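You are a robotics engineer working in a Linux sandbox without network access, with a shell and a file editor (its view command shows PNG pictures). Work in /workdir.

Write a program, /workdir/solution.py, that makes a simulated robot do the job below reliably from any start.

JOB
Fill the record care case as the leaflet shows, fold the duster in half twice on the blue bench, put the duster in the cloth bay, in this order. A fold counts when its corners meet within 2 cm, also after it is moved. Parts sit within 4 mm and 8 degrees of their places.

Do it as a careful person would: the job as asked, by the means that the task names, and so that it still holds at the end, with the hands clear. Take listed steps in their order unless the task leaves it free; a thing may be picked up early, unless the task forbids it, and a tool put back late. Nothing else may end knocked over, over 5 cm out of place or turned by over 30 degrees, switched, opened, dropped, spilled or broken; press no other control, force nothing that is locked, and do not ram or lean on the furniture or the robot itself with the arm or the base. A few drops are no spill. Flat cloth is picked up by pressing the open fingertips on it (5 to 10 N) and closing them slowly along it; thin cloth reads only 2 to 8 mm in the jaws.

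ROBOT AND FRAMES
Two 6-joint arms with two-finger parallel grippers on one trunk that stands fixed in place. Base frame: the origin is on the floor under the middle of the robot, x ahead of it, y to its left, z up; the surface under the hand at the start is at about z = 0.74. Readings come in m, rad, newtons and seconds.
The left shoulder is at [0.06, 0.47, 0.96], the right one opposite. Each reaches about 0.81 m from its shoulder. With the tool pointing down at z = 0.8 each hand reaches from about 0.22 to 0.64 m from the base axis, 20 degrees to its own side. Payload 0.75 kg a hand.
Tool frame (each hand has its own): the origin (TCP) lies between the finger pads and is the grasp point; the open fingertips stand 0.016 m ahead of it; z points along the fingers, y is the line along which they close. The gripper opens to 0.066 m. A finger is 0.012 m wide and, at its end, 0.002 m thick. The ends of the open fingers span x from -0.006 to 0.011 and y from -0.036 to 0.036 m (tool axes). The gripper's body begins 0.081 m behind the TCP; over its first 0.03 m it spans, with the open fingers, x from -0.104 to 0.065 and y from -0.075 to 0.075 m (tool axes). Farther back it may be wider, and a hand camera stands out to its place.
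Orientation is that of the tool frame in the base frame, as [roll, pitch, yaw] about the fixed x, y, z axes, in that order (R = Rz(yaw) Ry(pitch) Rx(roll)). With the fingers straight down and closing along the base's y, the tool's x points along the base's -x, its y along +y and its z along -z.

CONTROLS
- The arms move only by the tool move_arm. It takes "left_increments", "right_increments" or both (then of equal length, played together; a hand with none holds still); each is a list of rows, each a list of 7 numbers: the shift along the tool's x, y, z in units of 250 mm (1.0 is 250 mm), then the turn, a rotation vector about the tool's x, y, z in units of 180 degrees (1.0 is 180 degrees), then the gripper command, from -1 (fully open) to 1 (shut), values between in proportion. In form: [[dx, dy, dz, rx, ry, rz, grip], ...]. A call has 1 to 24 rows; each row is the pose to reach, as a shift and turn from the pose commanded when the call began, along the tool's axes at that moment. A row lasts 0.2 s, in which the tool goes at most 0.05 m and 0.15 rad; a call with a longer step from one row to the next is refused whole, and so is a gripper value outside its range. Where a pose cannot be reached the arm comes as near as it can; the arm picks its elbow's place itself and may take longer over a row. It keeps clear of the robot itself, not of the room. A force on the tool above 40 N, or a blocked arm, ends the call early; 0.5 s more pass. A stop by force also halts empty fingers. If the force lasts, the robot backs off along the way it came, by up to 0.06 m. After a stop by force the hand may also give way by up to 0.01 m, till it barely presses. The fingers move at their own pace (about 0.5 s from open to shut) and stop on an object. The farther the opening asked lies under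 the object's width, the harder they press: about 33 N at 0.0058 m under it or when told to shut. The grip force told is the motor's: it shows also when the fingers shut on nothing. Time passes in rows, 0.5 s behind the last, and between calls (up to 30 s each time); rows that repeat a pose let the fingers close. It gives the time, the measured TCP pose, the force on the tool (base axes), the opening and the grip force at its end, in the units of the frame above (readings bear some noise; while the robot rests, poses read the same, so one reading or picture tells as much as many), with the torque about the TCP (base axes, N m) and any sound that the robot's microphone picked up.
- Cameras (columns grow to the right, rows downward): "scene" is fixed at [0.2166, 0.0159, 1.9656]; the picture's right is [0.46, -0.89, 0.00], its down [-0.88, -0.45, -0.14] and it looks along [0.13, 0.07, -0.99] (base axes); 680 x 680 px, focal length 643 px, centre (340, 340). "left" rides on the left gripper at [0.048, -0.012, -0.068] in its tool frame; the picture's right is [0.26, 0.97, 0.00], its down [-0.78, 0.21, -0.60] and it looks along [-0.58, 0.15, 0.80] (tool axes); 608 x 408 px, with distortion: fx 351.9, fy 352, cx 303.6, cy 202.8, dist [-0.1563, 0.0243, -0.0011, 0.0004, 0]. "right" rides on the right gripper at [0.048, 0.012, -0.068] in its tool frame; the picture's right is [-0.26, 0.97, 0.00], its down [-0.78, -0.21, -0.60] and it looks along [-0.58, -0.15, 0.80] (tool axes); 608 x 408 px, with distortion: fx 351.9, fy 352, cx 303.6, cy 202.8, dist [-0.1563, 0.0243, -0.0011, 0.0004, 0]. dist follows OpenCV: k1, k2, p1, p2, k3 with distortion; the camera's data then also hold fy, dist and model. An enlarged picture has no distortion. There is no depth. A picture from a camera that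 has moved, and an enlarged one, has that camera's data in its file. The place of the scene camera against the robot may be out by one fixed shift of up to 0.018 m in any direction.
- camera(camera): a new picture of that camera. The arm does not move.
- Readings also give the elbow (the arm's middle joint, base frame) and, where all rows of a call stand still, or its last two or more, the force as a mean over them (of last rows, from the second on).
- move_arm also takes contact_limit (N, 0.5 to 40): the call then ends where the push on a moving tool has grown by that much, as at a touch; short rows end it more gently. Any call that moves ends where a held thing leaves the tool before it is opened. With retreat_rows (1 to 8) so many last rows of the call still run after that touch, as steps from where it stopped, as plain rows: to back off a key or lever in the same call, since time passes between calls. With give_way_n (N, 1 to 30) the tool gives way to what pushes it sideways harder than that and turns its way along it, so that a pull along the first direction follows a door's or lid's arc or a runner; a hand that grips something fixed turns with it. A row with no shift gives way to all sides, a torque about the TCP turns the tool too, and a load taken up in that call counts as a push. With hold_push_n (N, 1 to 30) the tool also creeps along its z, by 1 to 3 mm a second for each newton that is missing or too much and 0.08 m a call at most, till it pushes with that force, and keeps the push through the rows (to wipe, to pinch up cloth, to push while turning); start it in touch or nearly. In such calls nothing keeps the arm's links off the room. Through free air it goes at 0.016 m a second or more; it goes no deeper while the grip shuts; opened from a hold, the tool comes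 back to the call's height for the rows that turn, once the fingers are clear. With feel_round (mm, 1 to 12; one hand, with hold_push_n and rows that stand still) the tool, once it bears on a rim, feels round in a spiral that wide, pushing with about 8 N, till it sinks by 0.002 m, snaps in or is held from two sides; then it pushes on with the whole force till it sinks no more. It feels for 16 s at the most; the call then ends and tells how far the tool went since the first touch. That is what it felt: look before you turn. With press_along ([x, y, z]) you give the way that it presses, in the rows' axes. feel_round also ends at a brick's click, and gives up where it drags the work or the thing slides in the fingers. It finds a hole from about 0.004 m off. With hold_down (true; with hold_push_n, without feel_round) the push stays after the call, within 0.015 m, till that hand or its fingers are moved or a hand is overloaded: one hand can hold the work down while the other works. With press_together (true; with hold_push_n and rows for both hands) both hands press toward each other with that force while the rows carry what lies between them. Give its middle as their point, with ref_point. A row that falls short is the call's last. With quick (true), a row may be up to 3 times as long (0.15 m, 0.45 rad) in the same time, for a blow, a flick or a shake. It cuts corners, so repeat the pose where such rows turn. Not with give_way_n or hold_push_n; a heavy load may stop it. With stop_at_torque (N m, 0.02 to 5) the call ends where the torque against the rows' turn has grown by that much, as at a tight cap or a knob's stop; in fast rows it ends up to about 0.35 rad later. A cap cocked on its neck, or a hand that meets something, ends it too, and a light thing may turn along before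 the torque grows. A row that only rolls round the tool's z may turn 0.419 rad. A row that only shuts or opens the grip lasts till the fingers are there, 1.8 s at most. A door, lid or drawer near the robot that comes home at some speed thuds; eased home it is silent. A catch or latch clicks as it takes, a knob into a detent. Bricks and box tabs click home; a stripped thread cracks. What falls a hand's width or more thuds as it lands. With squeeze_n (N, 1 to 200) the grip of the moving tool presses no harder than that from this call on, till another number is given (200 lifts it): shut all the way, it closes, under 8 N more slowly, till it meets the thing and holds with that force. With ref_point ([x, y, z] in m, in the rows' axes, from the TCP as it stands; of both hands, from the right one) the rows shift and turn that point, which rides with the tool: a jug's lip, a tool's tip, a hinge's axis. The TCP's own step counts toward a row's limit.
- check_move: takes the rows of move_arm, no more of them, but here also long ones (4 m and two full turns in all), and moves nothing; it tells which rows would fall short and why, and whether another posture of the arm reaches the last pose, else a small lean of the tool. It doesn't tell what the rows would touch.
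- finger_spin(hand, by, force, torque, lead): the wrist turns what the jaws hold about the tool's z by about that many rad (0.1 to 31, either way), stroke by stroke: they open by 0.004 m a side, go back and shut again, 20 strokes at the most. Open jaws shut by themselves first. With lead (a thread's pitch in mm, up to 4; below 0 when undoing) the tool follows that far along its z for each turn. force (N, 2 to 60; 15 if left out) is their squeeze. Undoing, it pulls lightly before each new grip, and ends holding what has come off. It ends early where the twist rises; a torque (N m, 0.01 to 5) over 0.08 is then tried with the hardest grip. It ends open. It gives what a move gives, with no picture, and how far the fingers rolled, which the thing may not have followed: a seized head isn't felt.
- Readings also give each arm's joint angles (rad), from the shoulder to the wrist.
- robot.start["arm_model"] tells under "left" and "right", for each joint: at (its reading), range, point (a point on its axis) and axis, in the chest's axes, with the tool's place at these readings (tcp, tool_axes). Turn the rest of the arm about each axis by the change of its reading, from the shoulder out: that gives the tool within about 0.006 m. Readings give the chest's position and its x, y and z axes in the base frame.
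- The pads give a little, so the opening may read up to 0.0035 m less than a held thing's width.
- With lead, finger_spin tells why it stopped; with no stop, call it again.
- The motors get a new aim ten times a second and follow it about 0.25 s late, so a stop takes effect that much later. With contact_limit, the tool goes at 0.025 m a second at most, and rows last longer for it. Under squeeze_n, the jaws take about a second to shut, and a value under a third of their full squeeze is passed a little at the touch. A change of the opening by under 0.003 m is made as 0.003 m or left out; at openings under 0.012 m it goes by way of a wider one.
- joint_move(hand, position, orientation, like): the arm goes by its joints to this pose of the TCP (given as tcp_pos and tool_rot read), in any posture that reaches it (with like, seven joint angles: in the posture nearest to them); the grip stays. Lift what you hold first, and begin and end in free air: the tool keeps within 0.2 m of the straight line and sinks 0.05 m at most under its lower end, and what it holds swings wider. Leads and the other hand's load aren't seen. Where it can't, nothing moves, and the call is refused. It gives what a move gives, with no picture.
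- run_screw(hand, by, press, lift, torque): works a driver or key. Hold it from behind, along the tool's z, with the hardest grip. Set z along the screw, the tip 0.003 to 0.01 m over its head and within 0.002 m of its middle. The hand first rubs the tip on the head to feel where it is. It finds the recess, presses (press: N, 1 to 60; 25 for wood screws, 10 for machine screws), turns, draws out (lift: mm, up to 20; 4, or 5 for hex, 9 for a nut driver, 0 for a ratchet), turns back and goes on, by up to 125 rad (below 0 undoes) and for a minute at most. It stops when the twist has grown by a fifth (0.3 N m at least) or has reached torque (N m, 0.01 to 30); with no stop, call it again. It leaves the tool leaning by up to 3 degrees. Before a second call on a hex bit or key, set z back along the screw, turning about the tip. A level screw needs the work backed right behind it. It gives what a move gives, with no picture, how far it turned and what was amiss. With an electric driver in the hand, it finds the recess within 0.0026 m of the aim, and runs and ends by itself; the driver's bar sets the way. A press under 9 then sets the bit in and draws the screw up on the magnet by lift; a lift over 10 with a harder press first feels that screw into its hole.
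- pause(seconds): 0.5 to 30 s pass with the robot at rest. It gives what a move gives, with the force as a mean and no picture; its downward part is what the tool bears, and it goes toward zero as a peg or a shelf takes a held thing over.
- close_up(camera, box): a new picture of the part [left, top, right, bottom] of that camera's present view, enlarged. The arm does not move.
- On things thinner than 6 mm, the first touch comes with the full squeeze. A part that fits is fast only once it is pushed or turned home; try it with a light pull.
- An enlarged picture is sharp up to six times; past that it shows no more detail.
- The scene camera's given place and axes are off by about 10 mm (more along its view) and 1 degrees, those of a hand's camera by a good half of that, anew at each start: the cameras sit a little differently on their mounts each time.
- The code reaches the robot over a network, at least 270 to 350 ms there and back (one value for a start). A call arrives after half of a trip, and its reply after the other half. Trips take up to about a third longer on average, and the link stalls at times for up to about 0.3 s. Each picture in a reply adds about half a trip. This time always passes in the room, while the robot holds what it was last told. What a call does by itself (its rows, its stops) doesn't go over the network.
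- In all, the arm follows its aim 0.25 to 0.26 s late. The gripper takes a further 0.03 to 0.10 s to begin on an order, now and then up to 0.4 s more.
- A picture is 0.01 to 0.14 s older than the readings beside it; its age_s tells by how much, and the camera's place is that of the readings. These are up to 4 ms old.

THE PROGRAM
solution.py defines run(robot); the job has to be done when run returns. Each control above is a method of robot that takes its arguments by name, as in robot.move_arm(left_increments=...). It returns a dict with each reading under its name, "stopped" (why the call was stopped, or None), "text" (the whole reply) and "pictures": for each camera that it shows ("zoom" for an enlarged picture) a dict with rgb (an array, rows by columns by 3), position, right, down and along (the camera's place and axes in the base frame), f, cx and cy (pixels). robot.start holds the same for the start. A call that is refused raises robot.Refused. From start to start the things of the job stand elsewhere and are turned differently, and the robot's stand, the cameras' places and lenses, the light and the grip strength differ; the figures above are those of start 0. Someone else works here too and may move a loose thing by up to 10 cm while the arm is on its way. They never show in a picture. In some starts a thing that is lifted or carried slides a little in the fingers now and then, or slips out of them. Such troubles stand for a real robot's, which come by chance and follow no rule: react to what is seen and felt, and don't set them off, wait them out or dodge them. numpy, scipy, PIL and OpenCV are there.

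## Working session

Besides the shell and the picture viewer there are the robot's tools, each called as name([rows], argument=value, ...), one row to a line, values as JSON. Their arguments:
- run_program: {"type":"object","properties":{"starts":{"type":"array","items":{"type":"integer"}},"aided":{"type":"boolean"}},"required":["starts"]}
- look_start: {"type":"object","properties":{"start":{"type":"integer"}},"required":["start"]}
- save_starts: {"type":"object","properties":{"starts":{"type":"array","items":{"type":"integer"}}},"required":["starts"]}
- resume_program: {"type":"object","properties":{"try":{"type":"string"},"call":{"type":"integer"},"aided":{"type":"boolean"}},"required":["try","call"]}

Start 0 reads:
clock: 0.0
left_tcp_pos: [0.3244, 0.1428, 1.0016]
left_tool_rot: [3.132, -0.007, 3.141]
left_force: [0.4, 0.4, 0.6]
left_moment: [0.0, 0.02, 0.0]
left_opening: 0.066
left_gripper_force: 0.2
left_joint angles: [0.892, 0.227, 0.0, 1.47, 0.0, 1.457, 0.89]
left_elbow: [0.1388, 0.3721, 1.2387]
right_tcp_pos: [0.3301, -0.7122, 1.0069]
right_tool_rot: [3.119, -0.025, 3.14]
right_force: [-0.3, -0.7, 0.8]
right_moment: [0.03, 0.05, 0.0]
right_opening: 0.066
right_gripper_force: 0.0
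right_joint angles: [-0.731, 0.047, 0.0, 1.691, 0.0, 1.438, -0.731]
right_elbow: [0.1149, -0.519, 1.2569]
chest position: [0.0001, -0.0001, 0.9602]
chest axes: [[1.0, 0.0, 0.0], [0.0, 1.0, 0.0], [0.0, 0.0, 1.0]]
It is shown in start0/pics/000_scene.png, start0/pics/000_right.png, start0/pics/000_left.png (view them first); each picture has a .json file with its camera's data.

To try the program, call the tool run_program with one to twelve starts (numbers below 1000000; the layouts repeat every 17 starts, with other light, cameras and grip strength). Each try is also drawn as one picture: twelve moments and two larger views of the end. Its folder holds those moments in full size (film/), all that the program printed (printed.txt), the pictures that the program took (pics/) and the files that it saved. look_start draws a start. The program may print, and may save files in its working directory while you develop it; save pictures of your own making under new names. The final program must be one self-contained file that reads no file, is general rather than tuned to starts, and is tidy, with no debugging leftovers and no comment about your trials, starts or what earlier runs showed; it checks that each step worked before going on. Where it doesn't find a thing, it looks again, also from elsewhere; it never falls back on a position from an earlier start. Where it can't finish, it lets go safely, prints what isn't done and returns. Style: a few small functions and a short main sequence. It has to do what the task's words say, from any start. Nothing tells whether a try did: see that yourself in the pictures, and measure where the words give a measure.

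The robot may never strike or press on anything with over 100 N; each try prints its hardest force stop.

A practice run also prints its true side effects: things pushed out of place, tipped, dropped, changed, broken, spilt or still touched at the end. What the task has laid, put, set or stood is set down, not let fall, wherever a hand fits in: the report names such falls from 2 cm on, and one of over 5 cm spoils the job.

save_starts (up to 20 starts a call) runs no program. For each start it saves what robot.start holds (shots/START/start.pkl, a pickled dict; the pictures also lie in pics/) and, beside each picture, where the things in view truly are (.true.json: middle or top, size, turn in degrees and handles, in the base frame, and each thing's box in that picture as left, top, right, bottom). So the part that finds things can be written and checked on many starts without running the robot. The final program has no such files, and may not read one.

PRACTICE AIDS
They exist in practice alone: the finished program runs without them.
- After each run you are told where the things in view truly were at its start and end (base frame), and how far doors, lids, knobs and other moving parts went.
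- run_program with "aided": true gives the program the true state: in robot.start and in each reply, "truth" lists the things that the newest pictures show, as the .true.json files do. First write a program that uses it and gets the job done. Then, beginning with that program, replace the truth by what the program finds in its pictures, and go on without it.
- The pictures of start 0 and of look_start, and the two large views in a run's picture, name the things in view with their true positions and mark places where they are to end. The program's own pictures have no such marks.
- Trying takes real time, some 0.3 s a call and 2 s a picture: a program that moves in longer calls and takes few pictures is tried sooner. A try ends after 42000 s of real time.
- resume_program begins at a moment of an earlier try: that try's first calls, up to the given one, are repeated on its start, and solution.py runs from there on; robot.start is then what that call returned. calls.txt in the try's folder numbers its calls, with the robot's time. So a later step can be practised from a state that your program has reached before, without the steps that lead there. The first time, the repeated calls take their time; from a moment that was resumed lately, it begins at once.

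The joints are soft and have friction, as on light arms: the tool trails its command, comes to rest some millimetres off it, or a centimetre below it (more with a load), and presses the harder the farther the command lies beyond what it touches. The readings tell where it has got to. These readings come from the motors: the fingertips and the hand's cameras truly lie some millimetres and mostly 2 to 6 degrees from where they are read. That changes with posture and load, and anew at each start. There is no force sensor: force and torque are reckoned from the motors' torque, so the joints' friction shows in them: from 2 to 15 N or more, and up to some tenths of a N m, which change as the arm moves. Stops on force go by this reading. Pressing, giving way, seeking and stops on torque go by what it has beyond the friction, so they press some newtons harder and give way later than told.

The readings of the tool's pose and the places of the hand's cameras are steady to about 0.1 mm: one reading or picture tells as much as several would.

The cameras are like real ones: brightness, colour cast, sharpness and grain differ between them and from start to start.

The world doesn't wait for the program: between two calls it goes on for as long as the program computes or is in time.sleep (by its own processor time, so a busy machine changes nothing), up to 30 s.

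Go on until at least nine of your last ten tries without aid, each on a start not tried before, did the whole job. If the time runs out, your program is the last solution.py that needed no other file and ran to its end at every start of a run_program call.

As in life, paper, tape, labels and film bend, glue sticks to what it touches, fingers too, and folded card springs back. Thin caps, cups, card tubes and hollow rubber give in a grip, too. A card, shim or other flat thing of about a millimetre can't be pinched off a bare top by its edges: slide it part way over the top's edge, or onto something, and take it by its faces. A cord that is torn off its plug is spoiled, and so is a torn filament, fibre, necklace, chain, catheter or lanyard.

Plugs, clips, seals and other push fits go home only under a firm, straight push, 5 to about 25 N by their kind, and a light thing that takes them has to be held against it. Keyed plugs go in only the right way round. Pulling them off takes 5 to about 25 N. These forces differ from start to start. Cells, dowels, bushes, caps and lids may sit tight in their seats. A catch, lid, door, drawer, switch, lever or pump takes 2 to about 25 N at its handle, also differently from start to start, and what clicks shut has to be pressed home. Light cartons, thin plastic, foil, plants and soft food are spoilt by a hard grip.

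```bash
cd /workdir; ls -laR . | head -50; cat start0/pics/*.json; nproc; free -g; python3 -c "import cv2, scipy, numpy, sys; print(cv2.__version__, scipy.__version__, numpy.__version__, sys.version)"
```

```text
.:
total 16
drwxr-xr-x  4 agent agent 4096 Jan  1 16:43 .
drwxr-xr-x 22 root  root  4096 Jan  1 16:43 ..
drwxr-xr-x  2 agent agent 4096 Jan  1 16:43 pics
drwxr-xr-x  3 agent agent 4096 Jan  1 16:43 start0

./pics:
total 8
drwxr-xr-x 2 agent agent 4096 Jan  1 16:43 .
drwxr-xr-x 4 agent agent 4096 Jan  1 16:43 ..

./start0:
total 12
drwxr-xr-x 3 agent agent 4096 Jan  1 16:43 .
drwxr-xr-x 4 agent agent 4096 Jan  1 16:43 ..
drwxr-xr-x 2 agent agent 4096 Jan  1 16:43 pics

./start0/pics:
total 1196
drwxr-xr-x 2 agent agent   4096 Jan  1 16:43 .
drwxr-xr-x 3 agent agent   4096 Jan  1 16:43 ..
-rw-r--r-- 1 agent agent    276 Jan  1  1970 000_left.json
-rw-r--r-- 1 agent agent 281785 Jan  1  1970 000_left.png
-rw-r--r-- 1 agent agent    275 Jan  1  1970 000_right.json
-rw-r--r-- 1 agent agent 349033 Jan  1  1970 000_right.png
-rw-r--r-- 1 agent agent    197 Jan  1  1970 000_scene.json
-rw-r--r-- 1 agent agent 566571 Jan  1  1970 000_scene.png
{"position": [0.2772, 0.1291, 1.0695], "right": [-0.2547, 0.9669, 0.012], "down": [0.7809, 0.1984, 0.5923], "along": [0.5704, 0.1603, -0.8056], "f": 351.9, "cx": 303.6, "cy": 202.8, "fy": 352.0, "dist": [-0.1563, 0.0243, -0.0011, 0.0004, 0], "model": "radial", "age_s": 0.028}{"position": [0.2841, -0.701, 1.0754], "right": [0.258, 0.966, 0.0163], "down": [0.7908, -0.2209, 0.5709], "along": [0.5551, -0.1344, -0.8209], "f": 351.9, "cx": 303.6, "cy": 202.8, "fy": 352.0, "dist": [-0.1563, 0.0243, -0.0011, 0.0004, 0], "model": "radial", "age_s": 0.03}{"position": [0.2166, 0.0159, 1.9656], "right": [0.4561, -0.8899, 0.0], "down": [-0.8808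, -0.4514, -0.143], "along": [0.1273, 0.0652, -0.9897], "f": 643.2, "cx": 340.0, "cy": 340.0, "age_s": 0.059}2
               total        used        free      shared  buff/cache   available
Mem:               3           0           3           0           0           3
Swap:              0           0           0
4.12.0 1.16.1 2.3.5 3.13.15 (main, Aug  5 2026, 12:25:43) [GCC 15.3.0]
```

View /workdir/start0/pics/000_scene.png

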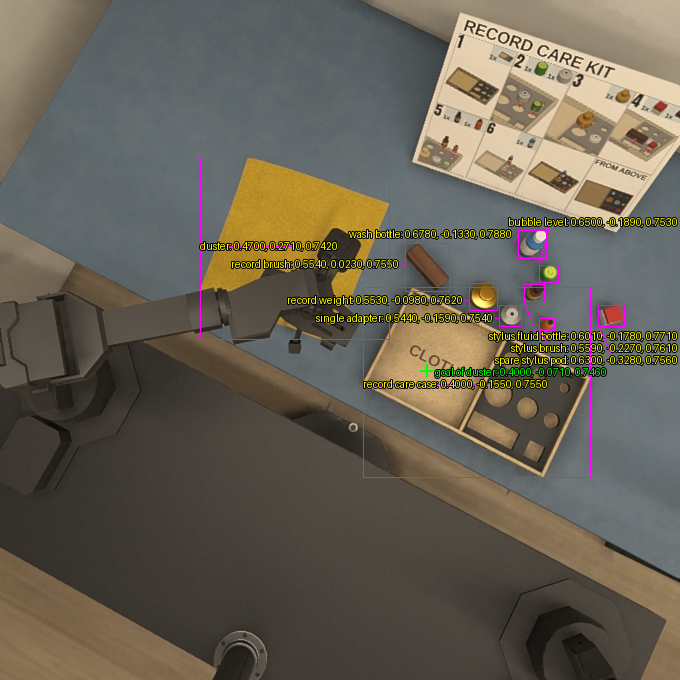

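View /workdir/start0/pics/000_right.png

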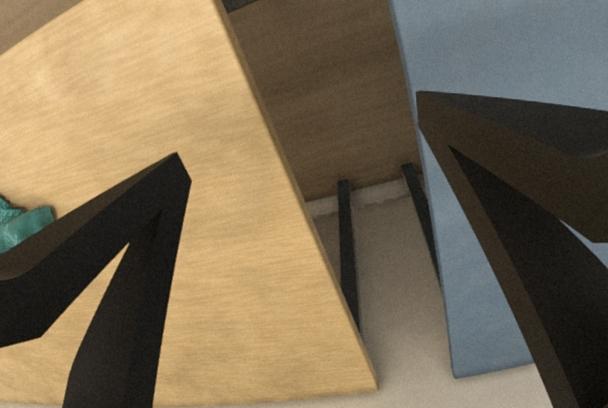

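View /workdir/start0/pics/000_left.png

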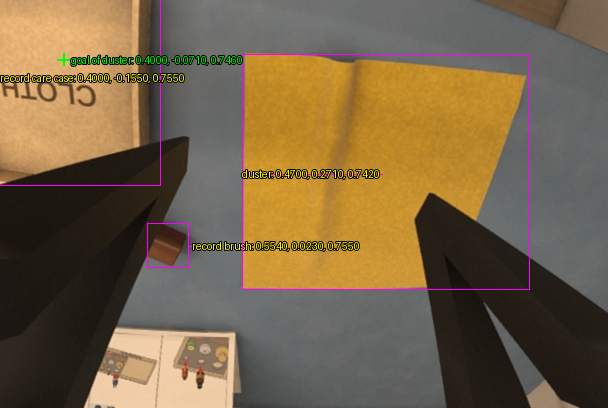

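save_starts(starts=[0,1,2,3,4,5,6,7,8,9,10,11,12,13,14,15,16])

```text
shots/0: start.pkl, pics/000_scene.true.json, pics/000_right.true.json, pics/000_left.true.json
shots/1: start.pkl, pics/000_scene.true.json, pics/000_right.true.json, pics/000_left.true.json
shots/2: start.pkl, pics/000_scene.true.json, pics/000_right.true.json, pics/000_left.true.json
shots/3: start.pkl, pics/000_scene.true.json, pics/000_right.true.json, pics/000_left.true.json
shots/4: start.pkl, pics/000_scene.true.json, pics/000_right.true.json, pics/000_left.true.json
shots/5: start.pkl, pics/000_scene.true.json, pics/000_right.true.json, pics/000_left.true.json
shots/6: start.pkl, pics/000_scene.true.json, pics/000_right.true.json, pics/000_left.true.json
shots/7: start.pkl, pics/000_scene.true.json, pics/000_right.true.json, pics/000_left.true.json
shots/8: start.pkl, pics/000_scene.true.json, pics/000_right.true.json, pics/000_left.true.json
shots/9: start.pkl, pics/000_scene.true.json, pics/000_right.true.json, pics/000_left.true.json
shots/10: start.pkl, pics/000_scene.true.json, pics/000_right.true.json, pics/000_left.true.json
shots/11: start.pkl, pics/000_scene.true.json, pics/000_right.true.json, pics/000_left.true.json
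shots/12: start.pkl, pics/000_scene.true.json, pics/000_right.true.json, pics/000_left.true.json
shots/13: start.pkl, pics/000_scene.true.json, pics/000_right.true.json, pics/000_left.true.json
shots/14: start.pkl, pics/000_scene.true.json, pics/000_right.true.json, pics/000_left.true.json
shots/15: start.pkl, pics/000_scene.true.json, pics/000_right.true.json, pics/000_left.true.json
shots/16: start.pkl, pics/000_scene.true.json, pics/000_right.true.json, pics/000_left.true.json
```

look_start(start=1)

```text
clock: 0.0
left_tcp_pos: [0.37, 0.1951, 0.9994]
left_tool_rot: [3.133, -0.007, 3.14]
left_force: [0.1, 0.3, -0.1]
left_moment: [-0.06, -0.01, 0.03]
left_opening: 0.0659
left_gripper_force: 0.0
left_joint angles: [0.726, 0.206, 0.0, 1.508, -0.002, 1.44, 0.724]
left_elbow: [0.149, 0.391, 1.2408]
right_tcp_pos: [0.3222, -0.7196, 1.0028]
right_tool_rot: [3.114, -0.028, 3.142]
right_force: [-0.1, -0.9, -0.4]
right_moment: [0.04, 0.04, 0.0]
right_opening: 0.0659
right_gripper_force: 0.0
right_joint angles: [-0.761, 0.052, 0.0, 1.7, 0.0, 1.429, -0.761]
right_elbow: [0.1141, -0.5218, 1.2561]
chest position: [-0.0, -0.0001, 0.9598]
chest axes: [[1.0, 0.0, 0.0], [0.0, 1.0, 0.0], [0.0, 0.0, 1.0]]
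pictures: runs/002_start1/pics/000_scene.png, runs/002_start1/pics/000_right.png, runs/002_start1/pics/000_left.png
```

```bash
cd /workdir; ls shots/0 shots/0/pics; cat shots/0/pics/000_scene.true.json; echo; cat shots/0/pics/000_left.true.json; python3 -c "
import pickle
s=pickle.load(open('shots/0/start.pkl','rb'))
for k,v in s.items():
    if k=='pictures':
        for c,p in v.items(): print(c,{a:(b if a!='rgb' else b.shape) for a,b in p.items()})
    else: print(k,':',v)
"
```

```text
shots/0:
pics
start.pkl

shots/0/pics:
000_left.json
000_left.png
000_left.true.json
000_right.json
000_right.png
000_right.true.json
000_scene.json
000_scene.png
000_scene.true.json
{"time_s": 0.0, "things": [{"name": "wash bottle", "centre": [0.678, -0.133, 0.788], "size": [0.034, 0.034, 0.096], "yaw": -106.0, "tilt": 0, "foot_top_z": [0.74, 0.836], "box": [518, 230, 546, 258]}, {"name": "stylus fluid bottle", "centre": [0.601, -0.178, 0.771], "size": [0.024, 0.024, 0.062], "yaw": -86.0, "tilt": 0, "foot_top_z": [0.74, 0.802], "box": [524, 284, 544, 301]}, {"name": "stylus brush", "centre": [0.559, -0.227, 0.761], "size": [0.018, 0.018, 0.043], "yaw": -109.0, "tilt": 0, "foot_top_z": [0.74, 0.783], "box": [539, 318, 554, 330]}, {"name": "record weight", "centre": [0.553, -0.098, 0.762], "size": [0.05, 0.05, 0.044], "yaw": -86.0, "tilt": 0, "foot_top_z": [0.74, 0.784], "box": [469, 283, 497, 310]}, {"name": "single adapter", "centre": [0.544, -0.159, 0.754], "size": [0.038, 0.038, 0.028], "yaw": -90.0, "tilt": 0, "foot_top_z": [0.74, 0.768], "box": [499, 305, 521, 326]}, {"name": "bubble level", "centre": [0.65, -0.189, 0.753], "size": [0.028, 0.028, 0.026], "yaw": -57.0, "tilt": 0, "foot_top_z": [0.74, 0.766], "box": [539, 265, 558, 282]}, {"name": "record brush", "centre": [0.554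, 0.023, 0.755], "size": [0.092, 0.032, 0.03], "yaw": -112.0, "tilt": 0, "foot_top_z": [0.74, 0.77], "box": [405, 243, 449, 291]}, {"name": "spare stylus pod", "centre": [0.63, -0.328, 0.756], "size": [0.03, 0.03, 0.032], "yaw": -48.0, "tilt": 0, "foot_top_z": [0.74, 0.772], "box": [598, 305, 624, 326]}, {"name": "duster", "centre": [0.47, 0.271, 0.742], "corners": [[0.301, 0.39, 0.741], [0.341, 0.115, 0.741], [0.637, 0.146, 0.741], [0.594, 0.438, 0.741]], "top_z": 0.759, "own_corners": [[0.301, 0.39, 0.741], [0.341, 0.115, 0.741], [0.637, 0.146, 0.741], [0.594, 0.438, 0.741]], "lies_open": 0.98, "box": [200, 157, 389, 339]}, {"name": "blue bench", "top": [0.625, 0.1, 0.74], "size": [1.46, 0.71], "yaw": -90.0}, {"name": "cloth bay", "top": [0.4, -0.071, 0.746], "size": [0.188, 0.191], "yaw": -90.0}, {"name": "record care case", "centre": [0.4, -0.155, 0.755], "size": [0.37, 0.205, 0.03], "yaw": -90.0, "tilt": 0, "foot_top_z": [0.74, 0.77], "box": [363, 287, 590, 477]}]}
{"time_s": 0.0, "things": [{"name": "wash bottle", "centre": [0.678, -0.133, 0.788], "size": [0.034, 0.034, 0.096], "yaw": -106.0, "tilt": 0, "foot_top_z": [0.74, 0.836]}, {"name": "stylus fluid bottle", "centre": [0.601, -0.178, 0.771], "size": [0.024, 0.024, 0.062], "yaw": -86.0, "tilt": 0, "foot_top_z": [0.74, 0.802]}, {"name": "stylus brush", "centre": [0.559, -0.227, 0.761], "size": [0.018, 0.018, 0.043], "yaw": -109.0, "tilt": 0, "foot_top_z": [0.74, 0.783]}, {"name": "record weight", "centre": [0.553, -0.098, 0.762], "size": [0.05, 0.05, 0.044], "yaw": -86.0, "tilt": 0, "foot_top_z": [0.74, 0.784]}, {"name": "single adapter", "centre": [0.544, -0.159, 0.754], "size": [0.038, 0.038, 0.028], "yaw": -90.0, "tilt": 0, "foot_top_z": [0.74, 0.768]}, {"name": "bubble level", "centre": [0.65, -0.189, 0.753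], "size": [0.028, 0.028, 0.026], "yaw": -57.0, "tilt": 0, "foot_top_z": [0.74, 0.766]}, {"name": "record brush", "centre": [0.554, 0.023, 0.755], "size": [0.092, 0.032, 0.03], "yaw": -112.0, "tilt": 0, "foot_top_z": [0.74, 0.77], "box": [147, 223, 188, 267]}, {"name": "spare stylus pod", "centre": [0.63, -0.328, 0.756], "size": [0.03, 0.03, 0.032], "yaw": -48.0, "tilt": 0, "foot_top_z": [0.74, 0.772]}, {"name": "duster", "centre": [0.47, 0.271, 0.742], "corners": [[0.301, 0.39, 0.741], [0.341, 0.115, 0.741], [0.637, 0.146, 0.741], [0.594, 0.438, 0.741]], "top_z": 0.759, "own_corners": [[0.301, 0.39, 0.741], [0.341, 0.115, 0.741], [0.637, 0.146, 0.741], [0.594, 0.438, 0.741]], "lies_open": 0.98, "box": [242, 54, 529, 289]}, {"name": "blue bench", "top": [0.625, 0.1, 0.74], "size": [1.46, 0.71], "yaw": -90.0}, {"name": "cloth bay", "top": [0.4, -0.071, 0.746], "size": [0.188, 0.191], "yaw": -90.0}, {"name": "record care case", "centre": [0.4, -0.155, 0.755], "size": [0.37, 0.205, 0.03], "yaw": -90.0, "tilt": 0, "foot_top_z": [0.74, 0.77], "box": [-21, -29, 160, 185]}]}stopped : None
text : clock: 0.0
left_tcp_pos: [0.3244, 0.1428, 1.0016]
left_tool_rot: [3.132, -0.007, 3.141]
left_force: [0.4, 0.4, 0.6]
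left_moment: [0.0, 0.02, 0.0]
left_opening: 0.066
left_gripper_force: 0.2
left_joint angles: [0.892, 0.227, 0.0, 1.47, 0.0, 1.457, 0.89]
left_elbow: [0.1388, 0.3721, 1.2387]
right_tcp_pos: [0.3301, -0.7122, 1.0069]
right_tool_rot: [3.119, -0.025, 3.14]
right_force: [-0.3, -0.7, 0.8]
right_moment: [0.03, 0.05, 0.0]
right_opening: 0.066
right_gripper_force: 0.0
right_joint angles: [-0.731, 0.047, 0.0, 1.691, 0.0, 1.438, -0.731]
right_elbow: [0.1149, -0.519, 1.2569]
chest position: [0.0001, -0.0001, 0.9602]
chest axes: [[1.0, 0.0, 0.0], [0.0, 1.0, 0.0], [0.0, 0.0, 1.0]]
clock : 0.0
left_tcp_pos : [0.3244, 0.1428, 1.0016]
left_tool_rot : [3.132, -0.007, 3.141]
left_force : [0.4, 0.4, 0.6]
left_moment : [0.0, 0.02, 0.0]
left_opening : 0.066
left_gripper_force : 0.2
left_joint angles : [0.892, 0.227, 0.0, 1.47, 0.0, 1.457, 0.89]
left_elbow : [0.1388, 0.3721, 1.2387]
right_tcp_pos : [0.3301, -0.7122, 1.0069]
right_tool_rot : [3.119, -0.025, 3.14]
right_force : [-0.3, -0.7, 0.8]
right_moment : [0.03, 0.05, 0.0]
right_opening : 0.066
right_gripper_force : 0.0
right_joint angles : [-0.731, 0.047, 0.0, 1.691, 0.0, 1.438, -0.731]
right_elbow : [0.1149, -0.519, 1.2569]
chest position : [0.0001, -0.0001, 0.9602]
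chest axes : [[1.0, 0.0, 0.0], [0.0, 1.0, 0.0], [0.0, 0.0, 1.0]]
scene {'position': array([0.2166, 0.0159, 1.9656]), 'right': array([ 0.4561, -0.8899,  0.    ]), 'down': array([-0.8808, -0.4514, -0.143 ]), 'along': array([ 0.1273,  0.0652, -0.9897]), 'f': 643.2, 'cx': 340.0, 'cy': 340.0, 'age_s': 0.059, 'rgb': (680, 680, 3)}
right {'position': array([ 0.2841, -0.701 ,  1.0754]), 'right': array([0.258 , 0.966 , 0.0163]), 'down': array([ 0.7908, -0.2209,  0.5709]), 'along': array([ 0.5551, -0.1344, -0.8209]), 'f': 351.9, 'cx': 303.6, 'cy': 202.8, 'fy': 352.0, 'dist': array([-0.1563,  0.0243, -0.0011,  0.0004,  0.    ]), 'model': 'radial', 'age_s': 0.03, 'rgb': (408, 608, 3)}
left {'position': array([0.2772, 0.1291, 1.0695]), 'right': array([-0.2547,  0.9669,  0.012 ]), 'down': array([0.7809, 0.1984, 0.5923]), 'along': array([ 0.5704,  0.1603, -0.8056]), 'f': 351.9, 'cx': 303.6, 'cy': 202.8, 'fy': 352.0, 'dist': array([-0.1563,  0.0243, -0.0011,  0.0004,  0.    ]), 'model': 'radial', 'age_s': 0.028, 'rgb': (408, 608, 3)}
arm_model : {'left': {'at': [0.89186, 0.22707, 0.0, 1.46887, -0.00052, 1.4577, 0.89029], 'range': [[-3.05433, 3.05433], [-1.81514, 1.22173], [0.0, 0.0], [0.03491, 3.10669], [-3.05433, 3.05433], [-1.8326, 2.19911], [-3.05433, 3.05433]], 'point': [[0.06, 0.47, -0.048], [0.06, 0.47, 0.0], [0.06, 0.47, 0.0], [0.1388, 0.3723, 0.2789], [0.2635, 0.2179, 0.2539], [0.3258, 0.1407, 0.2414], [0.325, 0.1417, 0.1367]], 'axis': [[0.0, 0.0, -1.0], [0.7782, 0.628, 0.0], [0.0, 0.0, 0.0], [0.7782, 0.628, 0.0], [-0.6231, 0.7721, 0.1249], [0.7783, 0.6279, 0.0006], [0.0072, -0.0098, 0.9999]], 'slides': [False, False, False, False, False, False, False], 'tcp': [0.3244, 0.1426, 0.0417], 'tool_axes': [[-1.0, 0.0007, 0.0064], [0.0008, 1.0, 0.0098], [-0.0064, 0.0098, -0.9999]]}, 'right':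 {'at': [-0.73147, 0.04782, 0.0, 1.6907, 0.00052, 1.43745, -0.73094], 'range': [[-3.05433, 3.05433], [-1.81514, 1.22173], [0.0, 0.0], [0.03491, 3.10669], [-3.05433, 3.05433], [-1.8326, 2.19911], [-3.05433, 3.05433]], 'point': [[0.06, -0.47, -0.0481], [0.06, -0.47, 0.0], [0.06, -0.47, 0.0], [0.1149, -0.5193, 0.2968], [0.2617, -0.651, 0.2634], [0.3351, -0.7169, 0.2467], [0.3324, -0.7145, 0.142]], 'axis': [[0.0, 0.0, 1.0], [0.668, 0.7442, 0.0], [0.0, 0.0, 0.0], [0.668, 0.7442, 0.0], [0.7337, -0.6586, -0.1669], [0.6681, 0.7441, 0.0006], [-0.0252, 0.0234, -0.9994]], 'slides': [False, False, False, False, False, False, False], 'tcp': [0.3301, -0.7122, 0.0471], 'tool_axes': [[-0.9997, 0.0012, 0.0245], [0.0018, 0.9997, 0.0234], [-0.0244, 0.0234, -0.9994]]}}
```

View /workdir/runs/002_start1/pics/000_scene.png

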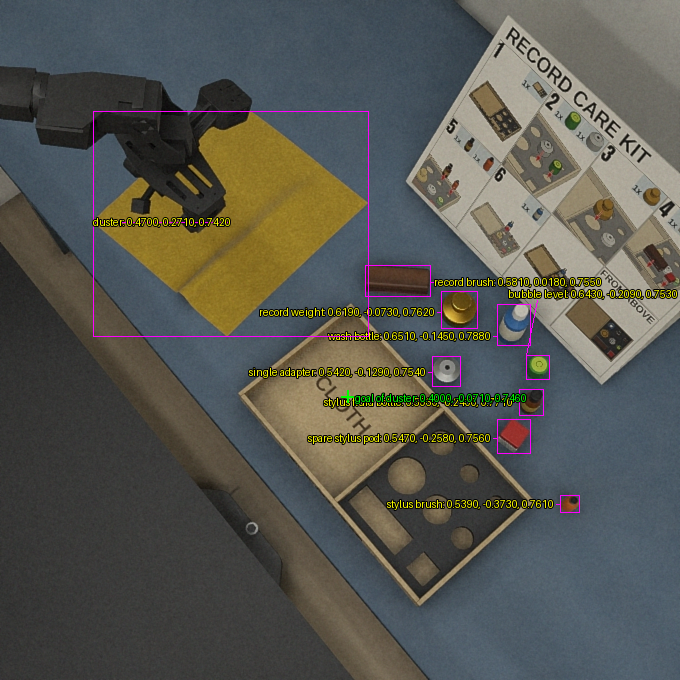

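```bash
cd /workdir; mkdir -p v; python3 -c "
import pickle,json,numpy as np,cv2
ims=[]
for i in range(17):
    s=pickle.load(open(f'shots/{i}/start.pkl','rb'))
    p=s['pictures']['scene']
    im=p['rgb'].copy(); cv2.putText(im,str(i),(10,40),0,1.4,(255,0,0),3); ims.append(im)
    print(i,p['position'],p['right'],p['along'],p['f'],p['rgb'].shape,s['left_tcp_pos'],s['right_tcp_pos'])
    t=json.load(open(f'shots/{i}/pics/000_scene.true.json'))
    for th in t['things']:
        print('    ',th['name'],th.get('centre',th.get('top')),th.get('size'),th.get('yaw'),th.get('corners',''),th.get('top_z',''))
for k in range(3):
    sub=ims[k*6:k*6+6]
    while len(sub)<6: sub.append(np.zeros_like(ims[0]))
    cv2.imwrite(f'v/m{k}.png',np.vstack([np.hstack(sub[:3]),np.hstack(sub[3:])])[...,::-1])
"
```

```text
0 [0.2166 0.0159 1.9656] [ 0.4561 -0.8899  0.    ] [ 0.1273  0.0652 -0.9897] 643.2 (680, 680, 3) [0.3244, 0.1428, 1.0016] [0.3301, -0.7122, 1.0069]
     wash bottle [0.678, -0.133, 0.788] [0.034, 0.034, 0.096] -106.0  
     stylus fluid bottle [0.601, -0.178, 0.771] [0.024, 0.024, 0.062] -86.0  
     stylus brush [0.559, -0.227, 0.761] [0.018, 0.018, 0.043] -109.0  
     record weight [0.553, -0.098, 0.762] [0.05, 0.05, 0.044] -86.0  
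     single adapter [0.544, -0.159, 0.754] [0.038, 0.038, 0.028] -90.0  
     bubble level [0.65, -0.189, 0.753] [0.028, 0.028, 0.026] -57.0  
     record brush [0.554, 0.023, 0.755] [0.092, 0.032, 0.03] -112.0  
     spare stylus pod [0.63, -0.328, 0.756] [0.03, 0.03, 0.032] -48.0  
     duster [0.47, 0.271, 0.742] None None [[0.301, 0.39, 0.741], [0.341, 0.115, 0.741], [0.637, 0.146, 0.741], [0.594, 0.438, 0.741]] 0.759
     blue bench [0.625, 0.1, 0.74] [1.46, 0.71] -90.0  
     cloth bay [0.4, -0.071, 0.746] [0.188, 0.191] -90.0  
     record care case [0.4, -0.155, 0.755] [0.37, 0.205, 0.03] -90.0  
1 [ 0.1597 -0.3257  1.9729] [ 0.7551 -0.6556  0.    ] [ 0.2217  0.2554 -0.9411] 913.8 (680, 680, 3) [0.37, 0.1951, 0.9994] [0.3222, -0.7196, 1.0028]
     wash bottle [0.651, -0.145, 0.788] [0.034, 0.034, 0.096] -109.0  
     stylus fluid bottle [0.596, -0.24, 0.771] [0.024, 0.024, 0.062] -86.0  
     stylus brush [0.539, -0.373, 0.761] [0.018, 0.018, 0.043] -102.0  
     record weight [0.619, -0.073, 0.762] [0.05, 0.05, 0.044] -94.0  
     single adapter [0.542, -0.129, 0.754] [0.038, 0.038, 0.028] -108.0  
     bubble level [0.643, -0.209, 0.753] [0.028, 0.028, 0.026] -93.0  
     record brush [0.581, 0.018, 0.755] [0.092, 0.032, 0.03] -45.0  
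     spare stylus pod [0.547, -0.258, 0.756] [0.03, 0.03, 0.032] -78.0  
     duster [0.47, 0.271, 0.742] None None [[0.301, 0.39, 0.741], [0.341, 0.115, 0.741], [0.637, 0.146, 0.741], [0.594, 0.438, 0.741]] 0.759
     blue bench [0.625, 0.1, 0.74] [1.46, 0.71] -90.0  
     cloth bay [0.4, -0.071, 0.746] [0.188, 0.191] -90.0  
2 [0.1779 0.2664 1.7804] [-0.8859 -0.4639  0.    ] [ 0.1268 -0.2421 -0.9619] 547.1 (680, 680, 3) [0.3798, 0.1745, 0.9866] [0.3176, -0.1567, 1.0737]
     wash bottle [0.595, -0.103, 0.788] [0.034, 0.034, 0.096] -98.0  
     stylus fluid bottle [0.651, -0.128, 0.771] [0.024, 0.024, 0.062] -69.0  
     stylus brush [0.581, -0.349, 0.761] [0.018, 0.018, 0.043] -61.0  
     record weight [0.64, -0.028, 0.762] [0.05, 0.05, 0.044] -97.0  
     single adapter [0.561, -0.18, 0.754] [0.038, 0.038, 0.028] -74.0  
     bubble level [0.638, -0.187, 0.753] [0.028, 0.028, 0.026] -108.0  
     record brush [0.568, 0.007, 0.755] [0.092, 0.032, 0.03] -88.0  
     spare stylus pod [0.586, -0.261, 0.756] [0.03, 0.03, 0.032] -70.0  
     duster [0.47, 0.271, 0.742] None None [[0.301, 0.39, 0.741], [0.341, 0.115, 0.741], [0.637, 0.146, 0.741], [0.594, 0.438, 0.741]] 0.759
     blue bench [0.625, 0.1, 0.74] [1.46, 0.71] -90.0  
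     cloth bay [0.4, -0.071, 0.746] [0.188, 0.191] -90.0  
     record care case [0.4, -0.155, 0.755] [0.37, 0.205, 0.03] -90.0  
3 [0.2426 0.3211 1.8276] [-0.9095 -0.4157  0.    ] [ 0.1222 -0.2673 -0.9558] 667.3 (680, 680, 3) [0.3367, 0.1108, 1.0278] [0.3316, -0.1225, 1.0403]
     wash bottle [0.613, -0.144, 0.788] [0.034, 0.034, 0.096] -91.0  
     stylus fluid bottle [0.612, -0.245, 0.771] [0.024, 0.024, 0.062] -79.0  
     stylus brush [0.549, -0.333, 0.761] [0.018, 0.018, 0.043] -105.0  
     record weight [0.571, -0.071, 0.762] [0.05, 0.05, 0.044] -89.0  
     single adapter [0.557, -0.194, 0.754] [0.038, 0.038, 0.028] -79.0  
     bubble level [0.56, -0.271, 0.753] [0.028, 0.028, 0.026] -114.0  
     record brush [0.599, 0.037, 0.755] [0.092, 0.032, 0.03] -92.0  
     spare stylus pod [0.618, -0.326, 0.756] [0.03, 0.03, 0.032] -89.0  
     duster [0.47, 0.271, 0.742] None None [[0.301, 0.39, 0.741], [0.341, 0.115, 0.741], [0.637, 0.146, 0.741], [0.594, 0.438, 0.741]] 0.759
     blue bench [0.625, 0.1, 0.74] [1.46, 0.71] -90.0  
     cloth bay [0.4, -0.071, 0.746] [0.188, 0.191] -90.0  
     record care case [0.4, -0.155, 0.755] [0.37, 0.205, 0.03] -90.0  
4 [0.1913 0.225  1.8381] [-0.792  -0.6106  0.    ] [ 0.1793 -0.2325 -0.9559] 627.0 (680, 680, 3) [0.3222, 0.1454, 1.0211] [0.3092, -0.1732, 1.0769]
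     wash bottle [0.652, -0.155, 0.788] [0.034, 0.034, 0.096] -71.0  
     stylus fluid bottle [0.707, -0.162, 0.771] [0.024, 0.024, 0.062] -68.0  
     stylus brush [0.587, -0.321, 0.761] [0.018, 0.018, 0.043] -76.0  
     record weight [0.635, -0.061, 0.762] [0.05, 0.05, 0.044] -55.0  
     single adapter [0.554, -0.172, 0.754] [0.038, 0.038, 0.028] -95.0  
     bubble level [0.549, -0.273, 0.753] [0.028, 0.028, 0.026] -105.0  
     record brush [0.542, -0.004, 0.755] [0.092, 0.032, 0.03] -98.0  
     spare stylus pod [0.631, -0.255, 0.756] [0.03, 0.03, 0.032] -56.0  
     duster [0.47, 0.271, 0.742] None None [[0.301, 0.39, 0.741], [0.341, 0.115, 0.741], [0.637, 0.146, 0.741], [0.594, 0.439, 0.741]] 0.759
     blue bench [0.625, 0.1, 0.74] [1.46, 0.71] -90.0  
     cloth bay [0.4, -0.071, 0.746] [0.188, 0.191] -90.0  
     record care case [0.4, -0.155, 0.755] [0.37, 0.205, 0.03] -90.0  
5 [0.2207 0.1517 1.9439] [-0.6033 -0.7975  0.    ] [ 0.1738 -0.1315 -0.976 ] 797.7 (680, 680, 3) [0.2721, 0.1014, 1.0733] [0.3248, -0.7186, 1.0299]
     wash bottle [0.644, -0.158, 0.788] [0.034, 0.034, 0.096] -56.0  
     stylus fluid bottle [0.667, -0.229, 0.771] [0.024, 0.024, 0.062] -64.0  
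     stylus brush [0.55, -0.337, 0.761] [0.018, 0.018, 0.043] -75.0  
     record weight [0.561, -0.075, 0.762] [0.05, 0.05, 0.044] -99.0  
     single adapter [0.563, -0.152, 0.754] [0.038, 0.038, 0.028] -68.0  
     bubble level [0.612, -0.238, 0.753] [0.028, 0.028, 0.026] -85.0  
     record brush [0.574, 0.059, 0.755] [0.092, 0.032, 0.03] -74.0  
     spare stylus pod [0.642, -0.331, 0.756] [0.03, 0.03, 0.032] -52.0  
     duster [0.47, 0.271, 0.742] None None [[0.301, 0.39, 0.741], [0.341, 0.115, 0.741], [0.637, 0.146, 0.741], [0.594, 0.438, 0.741]] 0.759
     blue bench [0.625, 0.1, 0.74] [1.46, 0.71] -90.0  
     cloth bay [0.4, -0.071, 0.746] [0.188, 0.191] -90.0  
     record care case [0.4, -0.155, 0.755] [0.37, 0.205, 0.03] -90.0  
6 [0.2525 0.285  1.8054] [-0.9324 -0.3615  0.    ] [ 0.1074 -0.2769 -0.9549] 568.7 (680, 680, 3) [0.3754, 0.1848, 0.9819] [0.3331, -0.1205, 0.9875]
     wash bottle [0.654, -0.119, 0.788] [0.034, 0.034, 0.096] -104.0  
     stylus fluid bottle [0.691, -0.204, 0.771] [0.024, 0.024, 0.062] -108.0  
     stylus brush [0.551, -0.305, 0.761] [0.018, 0.018, 0.043] -102.0  
     record weight [0.633, -0.049, 0.762] [0.05, 0.05, 0.044] -87.0  
     single adapter [0.566, -0.147, 0.754] [0.038, 0.038, 0.028] -69.0  
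     bubble level [0.608, -0.239, 0.753] [0.028, 0.028, 0.026] -111.0  
     record brush [0.545, -0.042, 0.755] [0.092, 0.032, 0.03] -100.0  
     spare stylus pod [0.548, -0.225, 0.756] [0.03, 0.03, 0.032] -54.0  
     duster [0.47, 0.271, 0.742] None None [[0.301, 0.39, 0.741], [0.341, 0.115, 0.741], [0.637, 0.146, 0.741], [0.594, 0.438, 0.741]] 0.759
     blue bench [0.625, 0.1, 0.74] [1.46, 0.71] -90.0  
     cloth bay [0.4, -0.071, 0.746] [0.188, 0.191] -90.0  
     record care case [0.4, -0.155, 0.755] [0.37, 0.205, 0.03] -90.0  
7 [ 0.2271 -0.2463  1.8426] [ 0.7268 -0.6869  0.    ] [ 0.1257  0.133  -0.9831] 480.2 (680, 680, 3) [0.3529, 0.0287, 0.991] [0.3686, -0.3447, 1.0305]
     wash bottle [0.683, -0.301, 0.788] [0.034, 0.034, 0.096] -70.0  
     stylus fluid bottle [0.623, -0.301, 0.771] [0.024, 0.024, 0.062] -59.0  
     stylus brush [0.65, -0.492, 0.761] [0.018, 0.018, 0.043] -99.0  
     record weight [0.635, -0.212, 0.762] [0.05, 0.05, 0.044] -78.0  
     single adapter [0.541, -0.311, 0.754] [0.038, 0.038, 0.028] -95.0  
     bubble level [0.613, -0.451, 0.753] [0.028, 0.028, 0.026] -89.0  
     record brush [0.543, -0.22, 0.755] [0.092, 0.032, 0.03] -88.0  
     spare stylus pod [0.684, -0.413, 0.756] [0.03, 0.03, 0.032] -61.0  
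     duster [0.47, 0.071, 0.742] None None [[0.301, 0.19, 0.741], [0.341, -0.085, 0.741], [0.637, -0.054, 0.741], [0.594, 0.238, 0.741]] 0.759
     blue bench [0.625, -0.1, 0.74] [1.46, 0.71] -90.0  
     cloth bay [0.4, -0.271, 0.746] [0.188, 0.191] -90.0  
     record care case [0.4, -0.355, 0.755] [0.37, 0.205, 0.03] -90.0  
8 [0.1496 0.0628 1.9692] [ 0.0756 -0.9971  0.    ] [ 0.2286  0.0173 -0.9734] 731.5 (680, 680, 3) [0.2726, 0.0994, 1.0577] [0.321, -0.7236, 1.0424]
     wash bottle [0.616, -0.142, 0.788] [0.034, 0.034, 0.096] -70.0  
     stylus fluid bottle [0.6, -0.244, 0.771] [0.024, 0.024, 0.062] -57.0  
     stylus brush [0.507, -0.371, 0.761] [0.018, 0.018, 0.043] -93.0  
     record weight [0.55, -0.088, 0.762] [0.05, 0.05, 0.044] -85.0  
     single adapter [0.551, -0.167, 0.754] [0.038, 0.038, 0.028] -82.0  
     bubble level [0.548, -0.248, 0.753] [0.028, 0.028, 0.026] -85.0  
     record brush [0.567, 0.009, 0.755] [0.092, 0.032, 0.03] -91.0  
     spare stylus pod [0.62, -0.322, 0.756] [0.03, 0.03, 0.032] -108.0  
     duster [0.47, 0.271, 0.742] None None [[0.301, 0.39, 0.741], [0.341, 0.115, 0.741], [0.637, 0.146, 0.741], [0.594, 0.438, 0.741]] 0.759
     blue bench [0.625, 0.1, 0.74] [1.46, 0.71] -90.0  
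     cloth bay [0.4, -0.071, 0.746] [0.188, 0.191] -90.0  
     record care case [0.4, -0.155, 0.755] [0.37, 0.205, 0.03] -90.0  
9 [-1.8000e-03 -4.5400e-02  1.9111e+00] [ 0.3633 -0.9317  0.    ] [ 0.3509  0.1368 -0.9264] 646.9 (680, 680, 3) [0.37, 0.1947, 1.0257] [0.334, -0.7092, 1.0427]
     wash bottle [0.633, -0.164, 0.788] [0.034, 0.034, 0.096] -69.0  
     stylus fluid bottle [0.695, -0.207, 0.771] [0.024, 0.024, 0.062] -76.0  
     stylus brush [0.576, -0.209, 0.761] [0.018, 0.018, 0.043] -60.0  
     record weight [0.642, -0.058, 0.762] [0.05, 0.05, 0.044] -104.0  
     single adapter [0.543, -0.126, 0.754] [0.038, 0.038, 0.028] -114.0  
     bubble level [0.549, -0.278, 0.753] [0.028, 0.028, 0.026] -62.0  
     record brush [0.564, 0.064, 0.755] [0.092, 0.032, 0.03] -78.0  
     spare stylus pod [0.644, -0.343, 0.756] [0.03, 0.03, 0.032] -113.0  
     duster [0.47, 0.271, 0.742] None None [[0.301, 0.39, 0.741], [0.341, 0.115, 0.741], [0.637, 0.146, 0.741], [0.594, 0.438, 0.741]] 0.759
     blue bench [0.625, 0.1, 0.74] [1.46, 0.71] -90.0  
     cloth bay [0.4, -0.071, 0.746] [0.188, 0.191] -90.0  
10 [0.1712 0.0089 2.0124] [ 0.2875 -0.9578  0.    ] [ 0.2205  0.0662 -0.9731] 752.7 (680, 680, 3) [0.3366, 0.1102, 1.042] [0.3262, -0.7166, 1.0037]
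     wash bottle [0.626, -0.09, 0.788] [0.034, 0.034, 0.096] -96.0  
     stylus fluid bottle [0.606, -0.249, 0.771] [0.024, 0.024, 0.062] -94.0  
     stylus brush [0.486, -0.365, 0.761] [0.018, 0.018, 0.043] -86.0  
     record weight [0.555, -0.09, 0.762] [0.05, 0.05, 0.044] -82.0  
     single adapter [0.629, -0.156, 0.754] [0.038, 0.038, 0.028] -88.0  
     bubble level [0.549, -0.235, 0.753] [0.028, 0.028, 0.026] -74.0  
     record brush [0.542, 0.041, 0.755] [0.092, 0.032, 0.03] -88.0  
     spare stylus pod [0.611, -0.318, 0.756] [0.03, 0.03, 0.032] -96.0  
     duster [0.47, 0.271, 0.742] None None [[0.301, 0.39, 0.741], [0.341, 0.115, 0.741], [0.637, 0.146, 0.741], [0.594, 0.439, 0.741]] 0.759
     blue bench [0.625, 0.1, 0.74] [1.46, 0.71] -90.0  
     cloth bay [0.4, -0.071, 0.746] [0.188, 0.191] -90.0  
     record care case [0.4, -0.155, 0.755] [0.37, 0.205, 0.03] -90.0  
11 [ 0.2616 -0.2698  1.8248] [ 0.8608 -0.5089  0.    ] [ 0.1358  0.2298 -0.9637] 519.0 (680, 680, 3) [0.3686, 0.198, 1.0103] [0.3841, -0.1645, 0.985]
     wash bottle [0.615, -0.135, 0.788] [0.034, 0.034, 0.096] -82.0  
     stylus fluid bottle [0.616, -0.207, 0.771] [0.024, 0.024, 0.062] -72.0  
     stylus brush [0.572, -0.339, 0.761] [0.018, 0.018, 0.043] -104.0  
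     record weight [0.55, -0.083, 0.762] [0.05, 0.05, 0.044] -79.0  
     single adapter [0.558, -0.165, 0.754] [0.038, 0.038, 0.028] -93.0  
     bubble level [0.545, -0.278, 0.753] [0.028, 0.028, 0.026] -67.0  
     record brush [0.564, 0.022, 0.755] [0.092, 0.032, 0.03] -92.0  
     spare stylus pod [0.611, -0.286, 0.756] [0.03, 0.03, 0.032] -49.0  
     duster [0.47, 0.271, 0.742] None None [[0.301, 0.39, 0.741], [0.341, 0.115, 0.741], [0.637, 0.146, 0.741], [0.594, 0.438, 0.741]] 0.759
     blue bench [0.625, 0.1, 0.74] [1.46, 0.71] -90.0  
     cloth bay [0.4, -0.071, 0.746] [0.188, 0.191] -90.0  
     record care case [0.4, -0.155, 0.755] [0.37, 0.205, 0.03] -90.0  
     leaflet [0.796, -0.204, 0.873] [0.42, 0.193, 0.265] -75.0  
12 [0.1264 0.1515 1.8243] [-0.3112 -0.9503  0.    ] [ 0.3544 -0.116  -0.9279] 656.0 (680, 680, 3) [0.3309, 0.1255, 0.9872] [0.3317, -0.1245, 1.046]
     wash bottle [0.63, -0.158, 0.788] [0.034, 0.034, 0.096] -56.0  
     stylus fluid bottle [0.603, -0.237, 0.771] [0.024, 0.024, 0.062] -107.0  
     stylus brush [0.643, -0.224, 0.761] [0.018, 0.018, 0.043] -90.0  
     record weight [0.63, -0.063, 0.762] [0.05, 0.05, 0.044] -98.0  
     single adapter [0.547, -0.183, 0.754] [0.038, 0.038, 0.028] -65.0  
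     bubble level [0.534, -0.263, 0.753] [0.028, 0.028, 0.026] -95.0  
     record brush [0.571, 0.073, 0.755] [0.092, 0.032, 0.03] -97.0  
     spare stylus pod [0.634, -0.31, 0.756] [0.03, 0.03, 0.032] -86.0  
     duster [0.47, 0.271, 0.742] None None [[0.301, 0.39, 0.741], [0.341, 0.115, 0.741], [0.637, 0.146, 0.741], [0.594, 0.439, 0.741]] 0.759
     blue bench [0.625, 0.1, 0.74] [1.46, 0.71] -90.0  
     cloth bay [0.4, -0.071, 0.746] [0.188, 0.191] -90.0  
     record care case [0.4, -0.155, 0.755] [0.37, 0.205, 0.03] -90.0  
13 [0.2114 0.0664 1.9517] [ 0.0845 -0.9964  0.    ] [ 0.2384  0.0202 -0.971 ] 708.7 (680, 680, 3) [0.2703, 0.1058, 1.0695] [0.3221, -0.7202, 0.9788]
     wash bottle [0.638, -0.093, 0.788] [0.034, 0.034, 0.096] -111.0  
     stylus fluid bottle [0.619, -0.221, 0.771] [0.024, 0.024, 0.062] -73.0  
     stylus brush [0.531, -0.366, 0.761] [0.018, 0.018, 0.043] -85.0  
     record weight [0.562, -0.07, 0.762] [0.05, 0.05, 0.044] -89.0  
     single adapter [0.554, -0.191, 0.754] [0.038, 0.038, 0.028] -86.0  
     bubble level [0.539, -0.275, 0.753] [0.028, 0.028, 0.026] -87.0  
     record brush [0.565, 0.021, 0.755] [0.092, 0.032, 0.03] -96.0  
     spare stylus pod [0.663, -0.292, 0.756] [0.03, 0.03, 0.032] -109.0  
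     duster [0.47, 0.271, 0.742] None None [[0.301, 0.39, 0.741], [0.341, 0.115, 0.741], [0.637, 0.146, 0.741], [0.594, 0.439, 0.741]] 0.759
     blue bench [0.625, 0.1, 0.74] [1.46, 0.71] -90.0  
     cloth bay [0.4, -0.071, 0.746] [0.188, 0.191] -90.0  
     record care case [0.4, -0.155, 0.755] [0.37, 0.205, 0.03] -90.0  
14 [0.0393 0.1    2.1339] [-0.0444 -0.999   0.    ] [ 0.2751 -0.0122 -0.9613] 895.9 (680, 680, 3) [0.3274, 0.1362, 1.0156] [0.3333, -0.1198, 1.0541]
     wash bottle [0.625, -0.059, 0.788] [0.034, 0.034, 0.096] -72.0  
     stylus fluid bottle [0.605, -0.256, 0.771] [0.024, 0.024, 0.062] -117.0  
     stylus brush [0.532, -0.353, 0.761] [0.018, 0.018, 0.043] -94.0  
     record weight [0.547, -0.085, 0.762] [0.05, 0.05, 0.044] -90.0  
     single adapter [0.579, -0.169, 0.754] [0.038, 0.038, 0.028] -84.0  
     bubble level [0.556, -0.246, 0.753] [0.028, 0.028, 0.026] -100.0  
     record brush [0.548, 0.013, 0.755] [0.092, 0.032, 0.03] -105.0  
     spare stylus pod [0.615, -0.315, 0.756] [0.03, 0.03, 0.032] -105.0  
     duster [0.47, 0.271, 0.742] None None [[0.301, 0.39, 0.741], [0.341, 0.115, 0.741], [0.637, 0.146, 0.741], [0.594, 0.438, 0.741]] 0.759
     blue bench [0.625, 0.1, 0.74] [1.46, 0.71] -90.0  
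     cloth bay [0.4, -0.071, 0.746] [0.188, 0.191] -90.0  
     record care case [0.4, -0.155, 0.755] [0.37, 0.205, 0.03] -90.0  
15 [0.2607 0.2347 1.8637] [-0.8053 -0.5929  0.    ] [ 0.1174 -0.1595 -0.9802] 735.1 (680, 680, 3) [0.3745, 0.1863, 0.9781] [0.3148, -0.1625, 1.0631]
     wash bottle [0.535, -0.074, 0.788] [0.034, 0.034, 0.096] -87.0  
     stylus fluid bottle [0.601, -0.242, 0.771] [0.024, 0.024, 0.062] -55.0  
     stylus brush [0.53, -0.347, 0.761] [0.018, 0.018, 0.043] -104.0  
     record weight [0.599, -0.072, 0.762] [0.05, 0.05, 0.044] -87.0  
     single adapter [0.55, -0.168, 0.754] [0.038, 0.038, 0.028] -98.0  
     bubble level [0.639, -0.189, 0.753] [0.028, 0.028, 0.026] -92.0  
     record brush [0.595, 0.032, 0.755] [0.092, 0.032, 0.03] -62.0  
     spare stylus pod [0.613, -0.309, 0.756] [0.03, 0.03, 0.032] -64.0  
     duster [0.47, 0.271, 0.742] None None [[0.301, 0.39, 0.741], [0.341, 0.115, 0.741], [0.637, 0.146, 0.741], [0.594, 0.438, 0.741]] 0.759
     blue bench [0.625, 0.1, 0.74] [1.46, 0.71] -90.0  
     cloth bay [0.4, -0.071, 0.746] [0.188, 0.191] -90.0  
     record care case [0.4, -0.155, 0.755] [0.37, 0.205, 0.03] -90.0  
16 [0.094  0.2815 1.7927] [-0.6924 -0.7215  0.    ] [ 0.2997 -0.2876 -0.9096] 689.7 (680, 680, 3) [0.2664, 0.1149, 1.0695] [0.3768, -0.1821, 0.9928]
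     wash bottle [0.649, -0.144, 0.788] [0.034, 0.034, 0.096] -81.0  
     stylus fluid bottle [0.598, -0.219, 0.771] [0.024, 0.024, 0.062] -103.0  
     stylus brush [0.595, -0.339, 0.761] [0.018, 0.018, 0.043] -55.0  
     record weight [0.63, -0.061, 0.762] [0.05, 0.05, 0.044] -107.0  
     single adapter [0.55, -0.141, 0.754] [0.038, 0.038, 0.028] -84.0  
     bubble level [0.562, -0.269, 0.753] [0.028, 0.028, 0.026] -77.0  
     record brush [0.574, 0.05, 0.755] [0.092, 0.032, 0.03] -65.0  
     spare stylus pod [0.635, -0.287, 0.756] [0.03, 0.03, 0.032] -115.0  
     duster [0.47, 0.271, 0.742] None None [[0.301, 0.39, 0.741], [0.341, 0.115, 0.741], [0.637, 0.146, 0.741], [0.594, 0.439, 0.741]] 0.759
     blue bench [0.625, 0.1, 0.74] [1.46, 0.71] -90.0  
     cloth bay [0.4, -0.071, 0.746] [0.188, 0.191] -90.0  
     record care case [0.4, -0.155, 0.755] [0.37, 0.205, 0.03] -90.0  
     leaflet [0.79, -0.204, 0.873] [0.42, 0.193, 0.265] -88.0  
```

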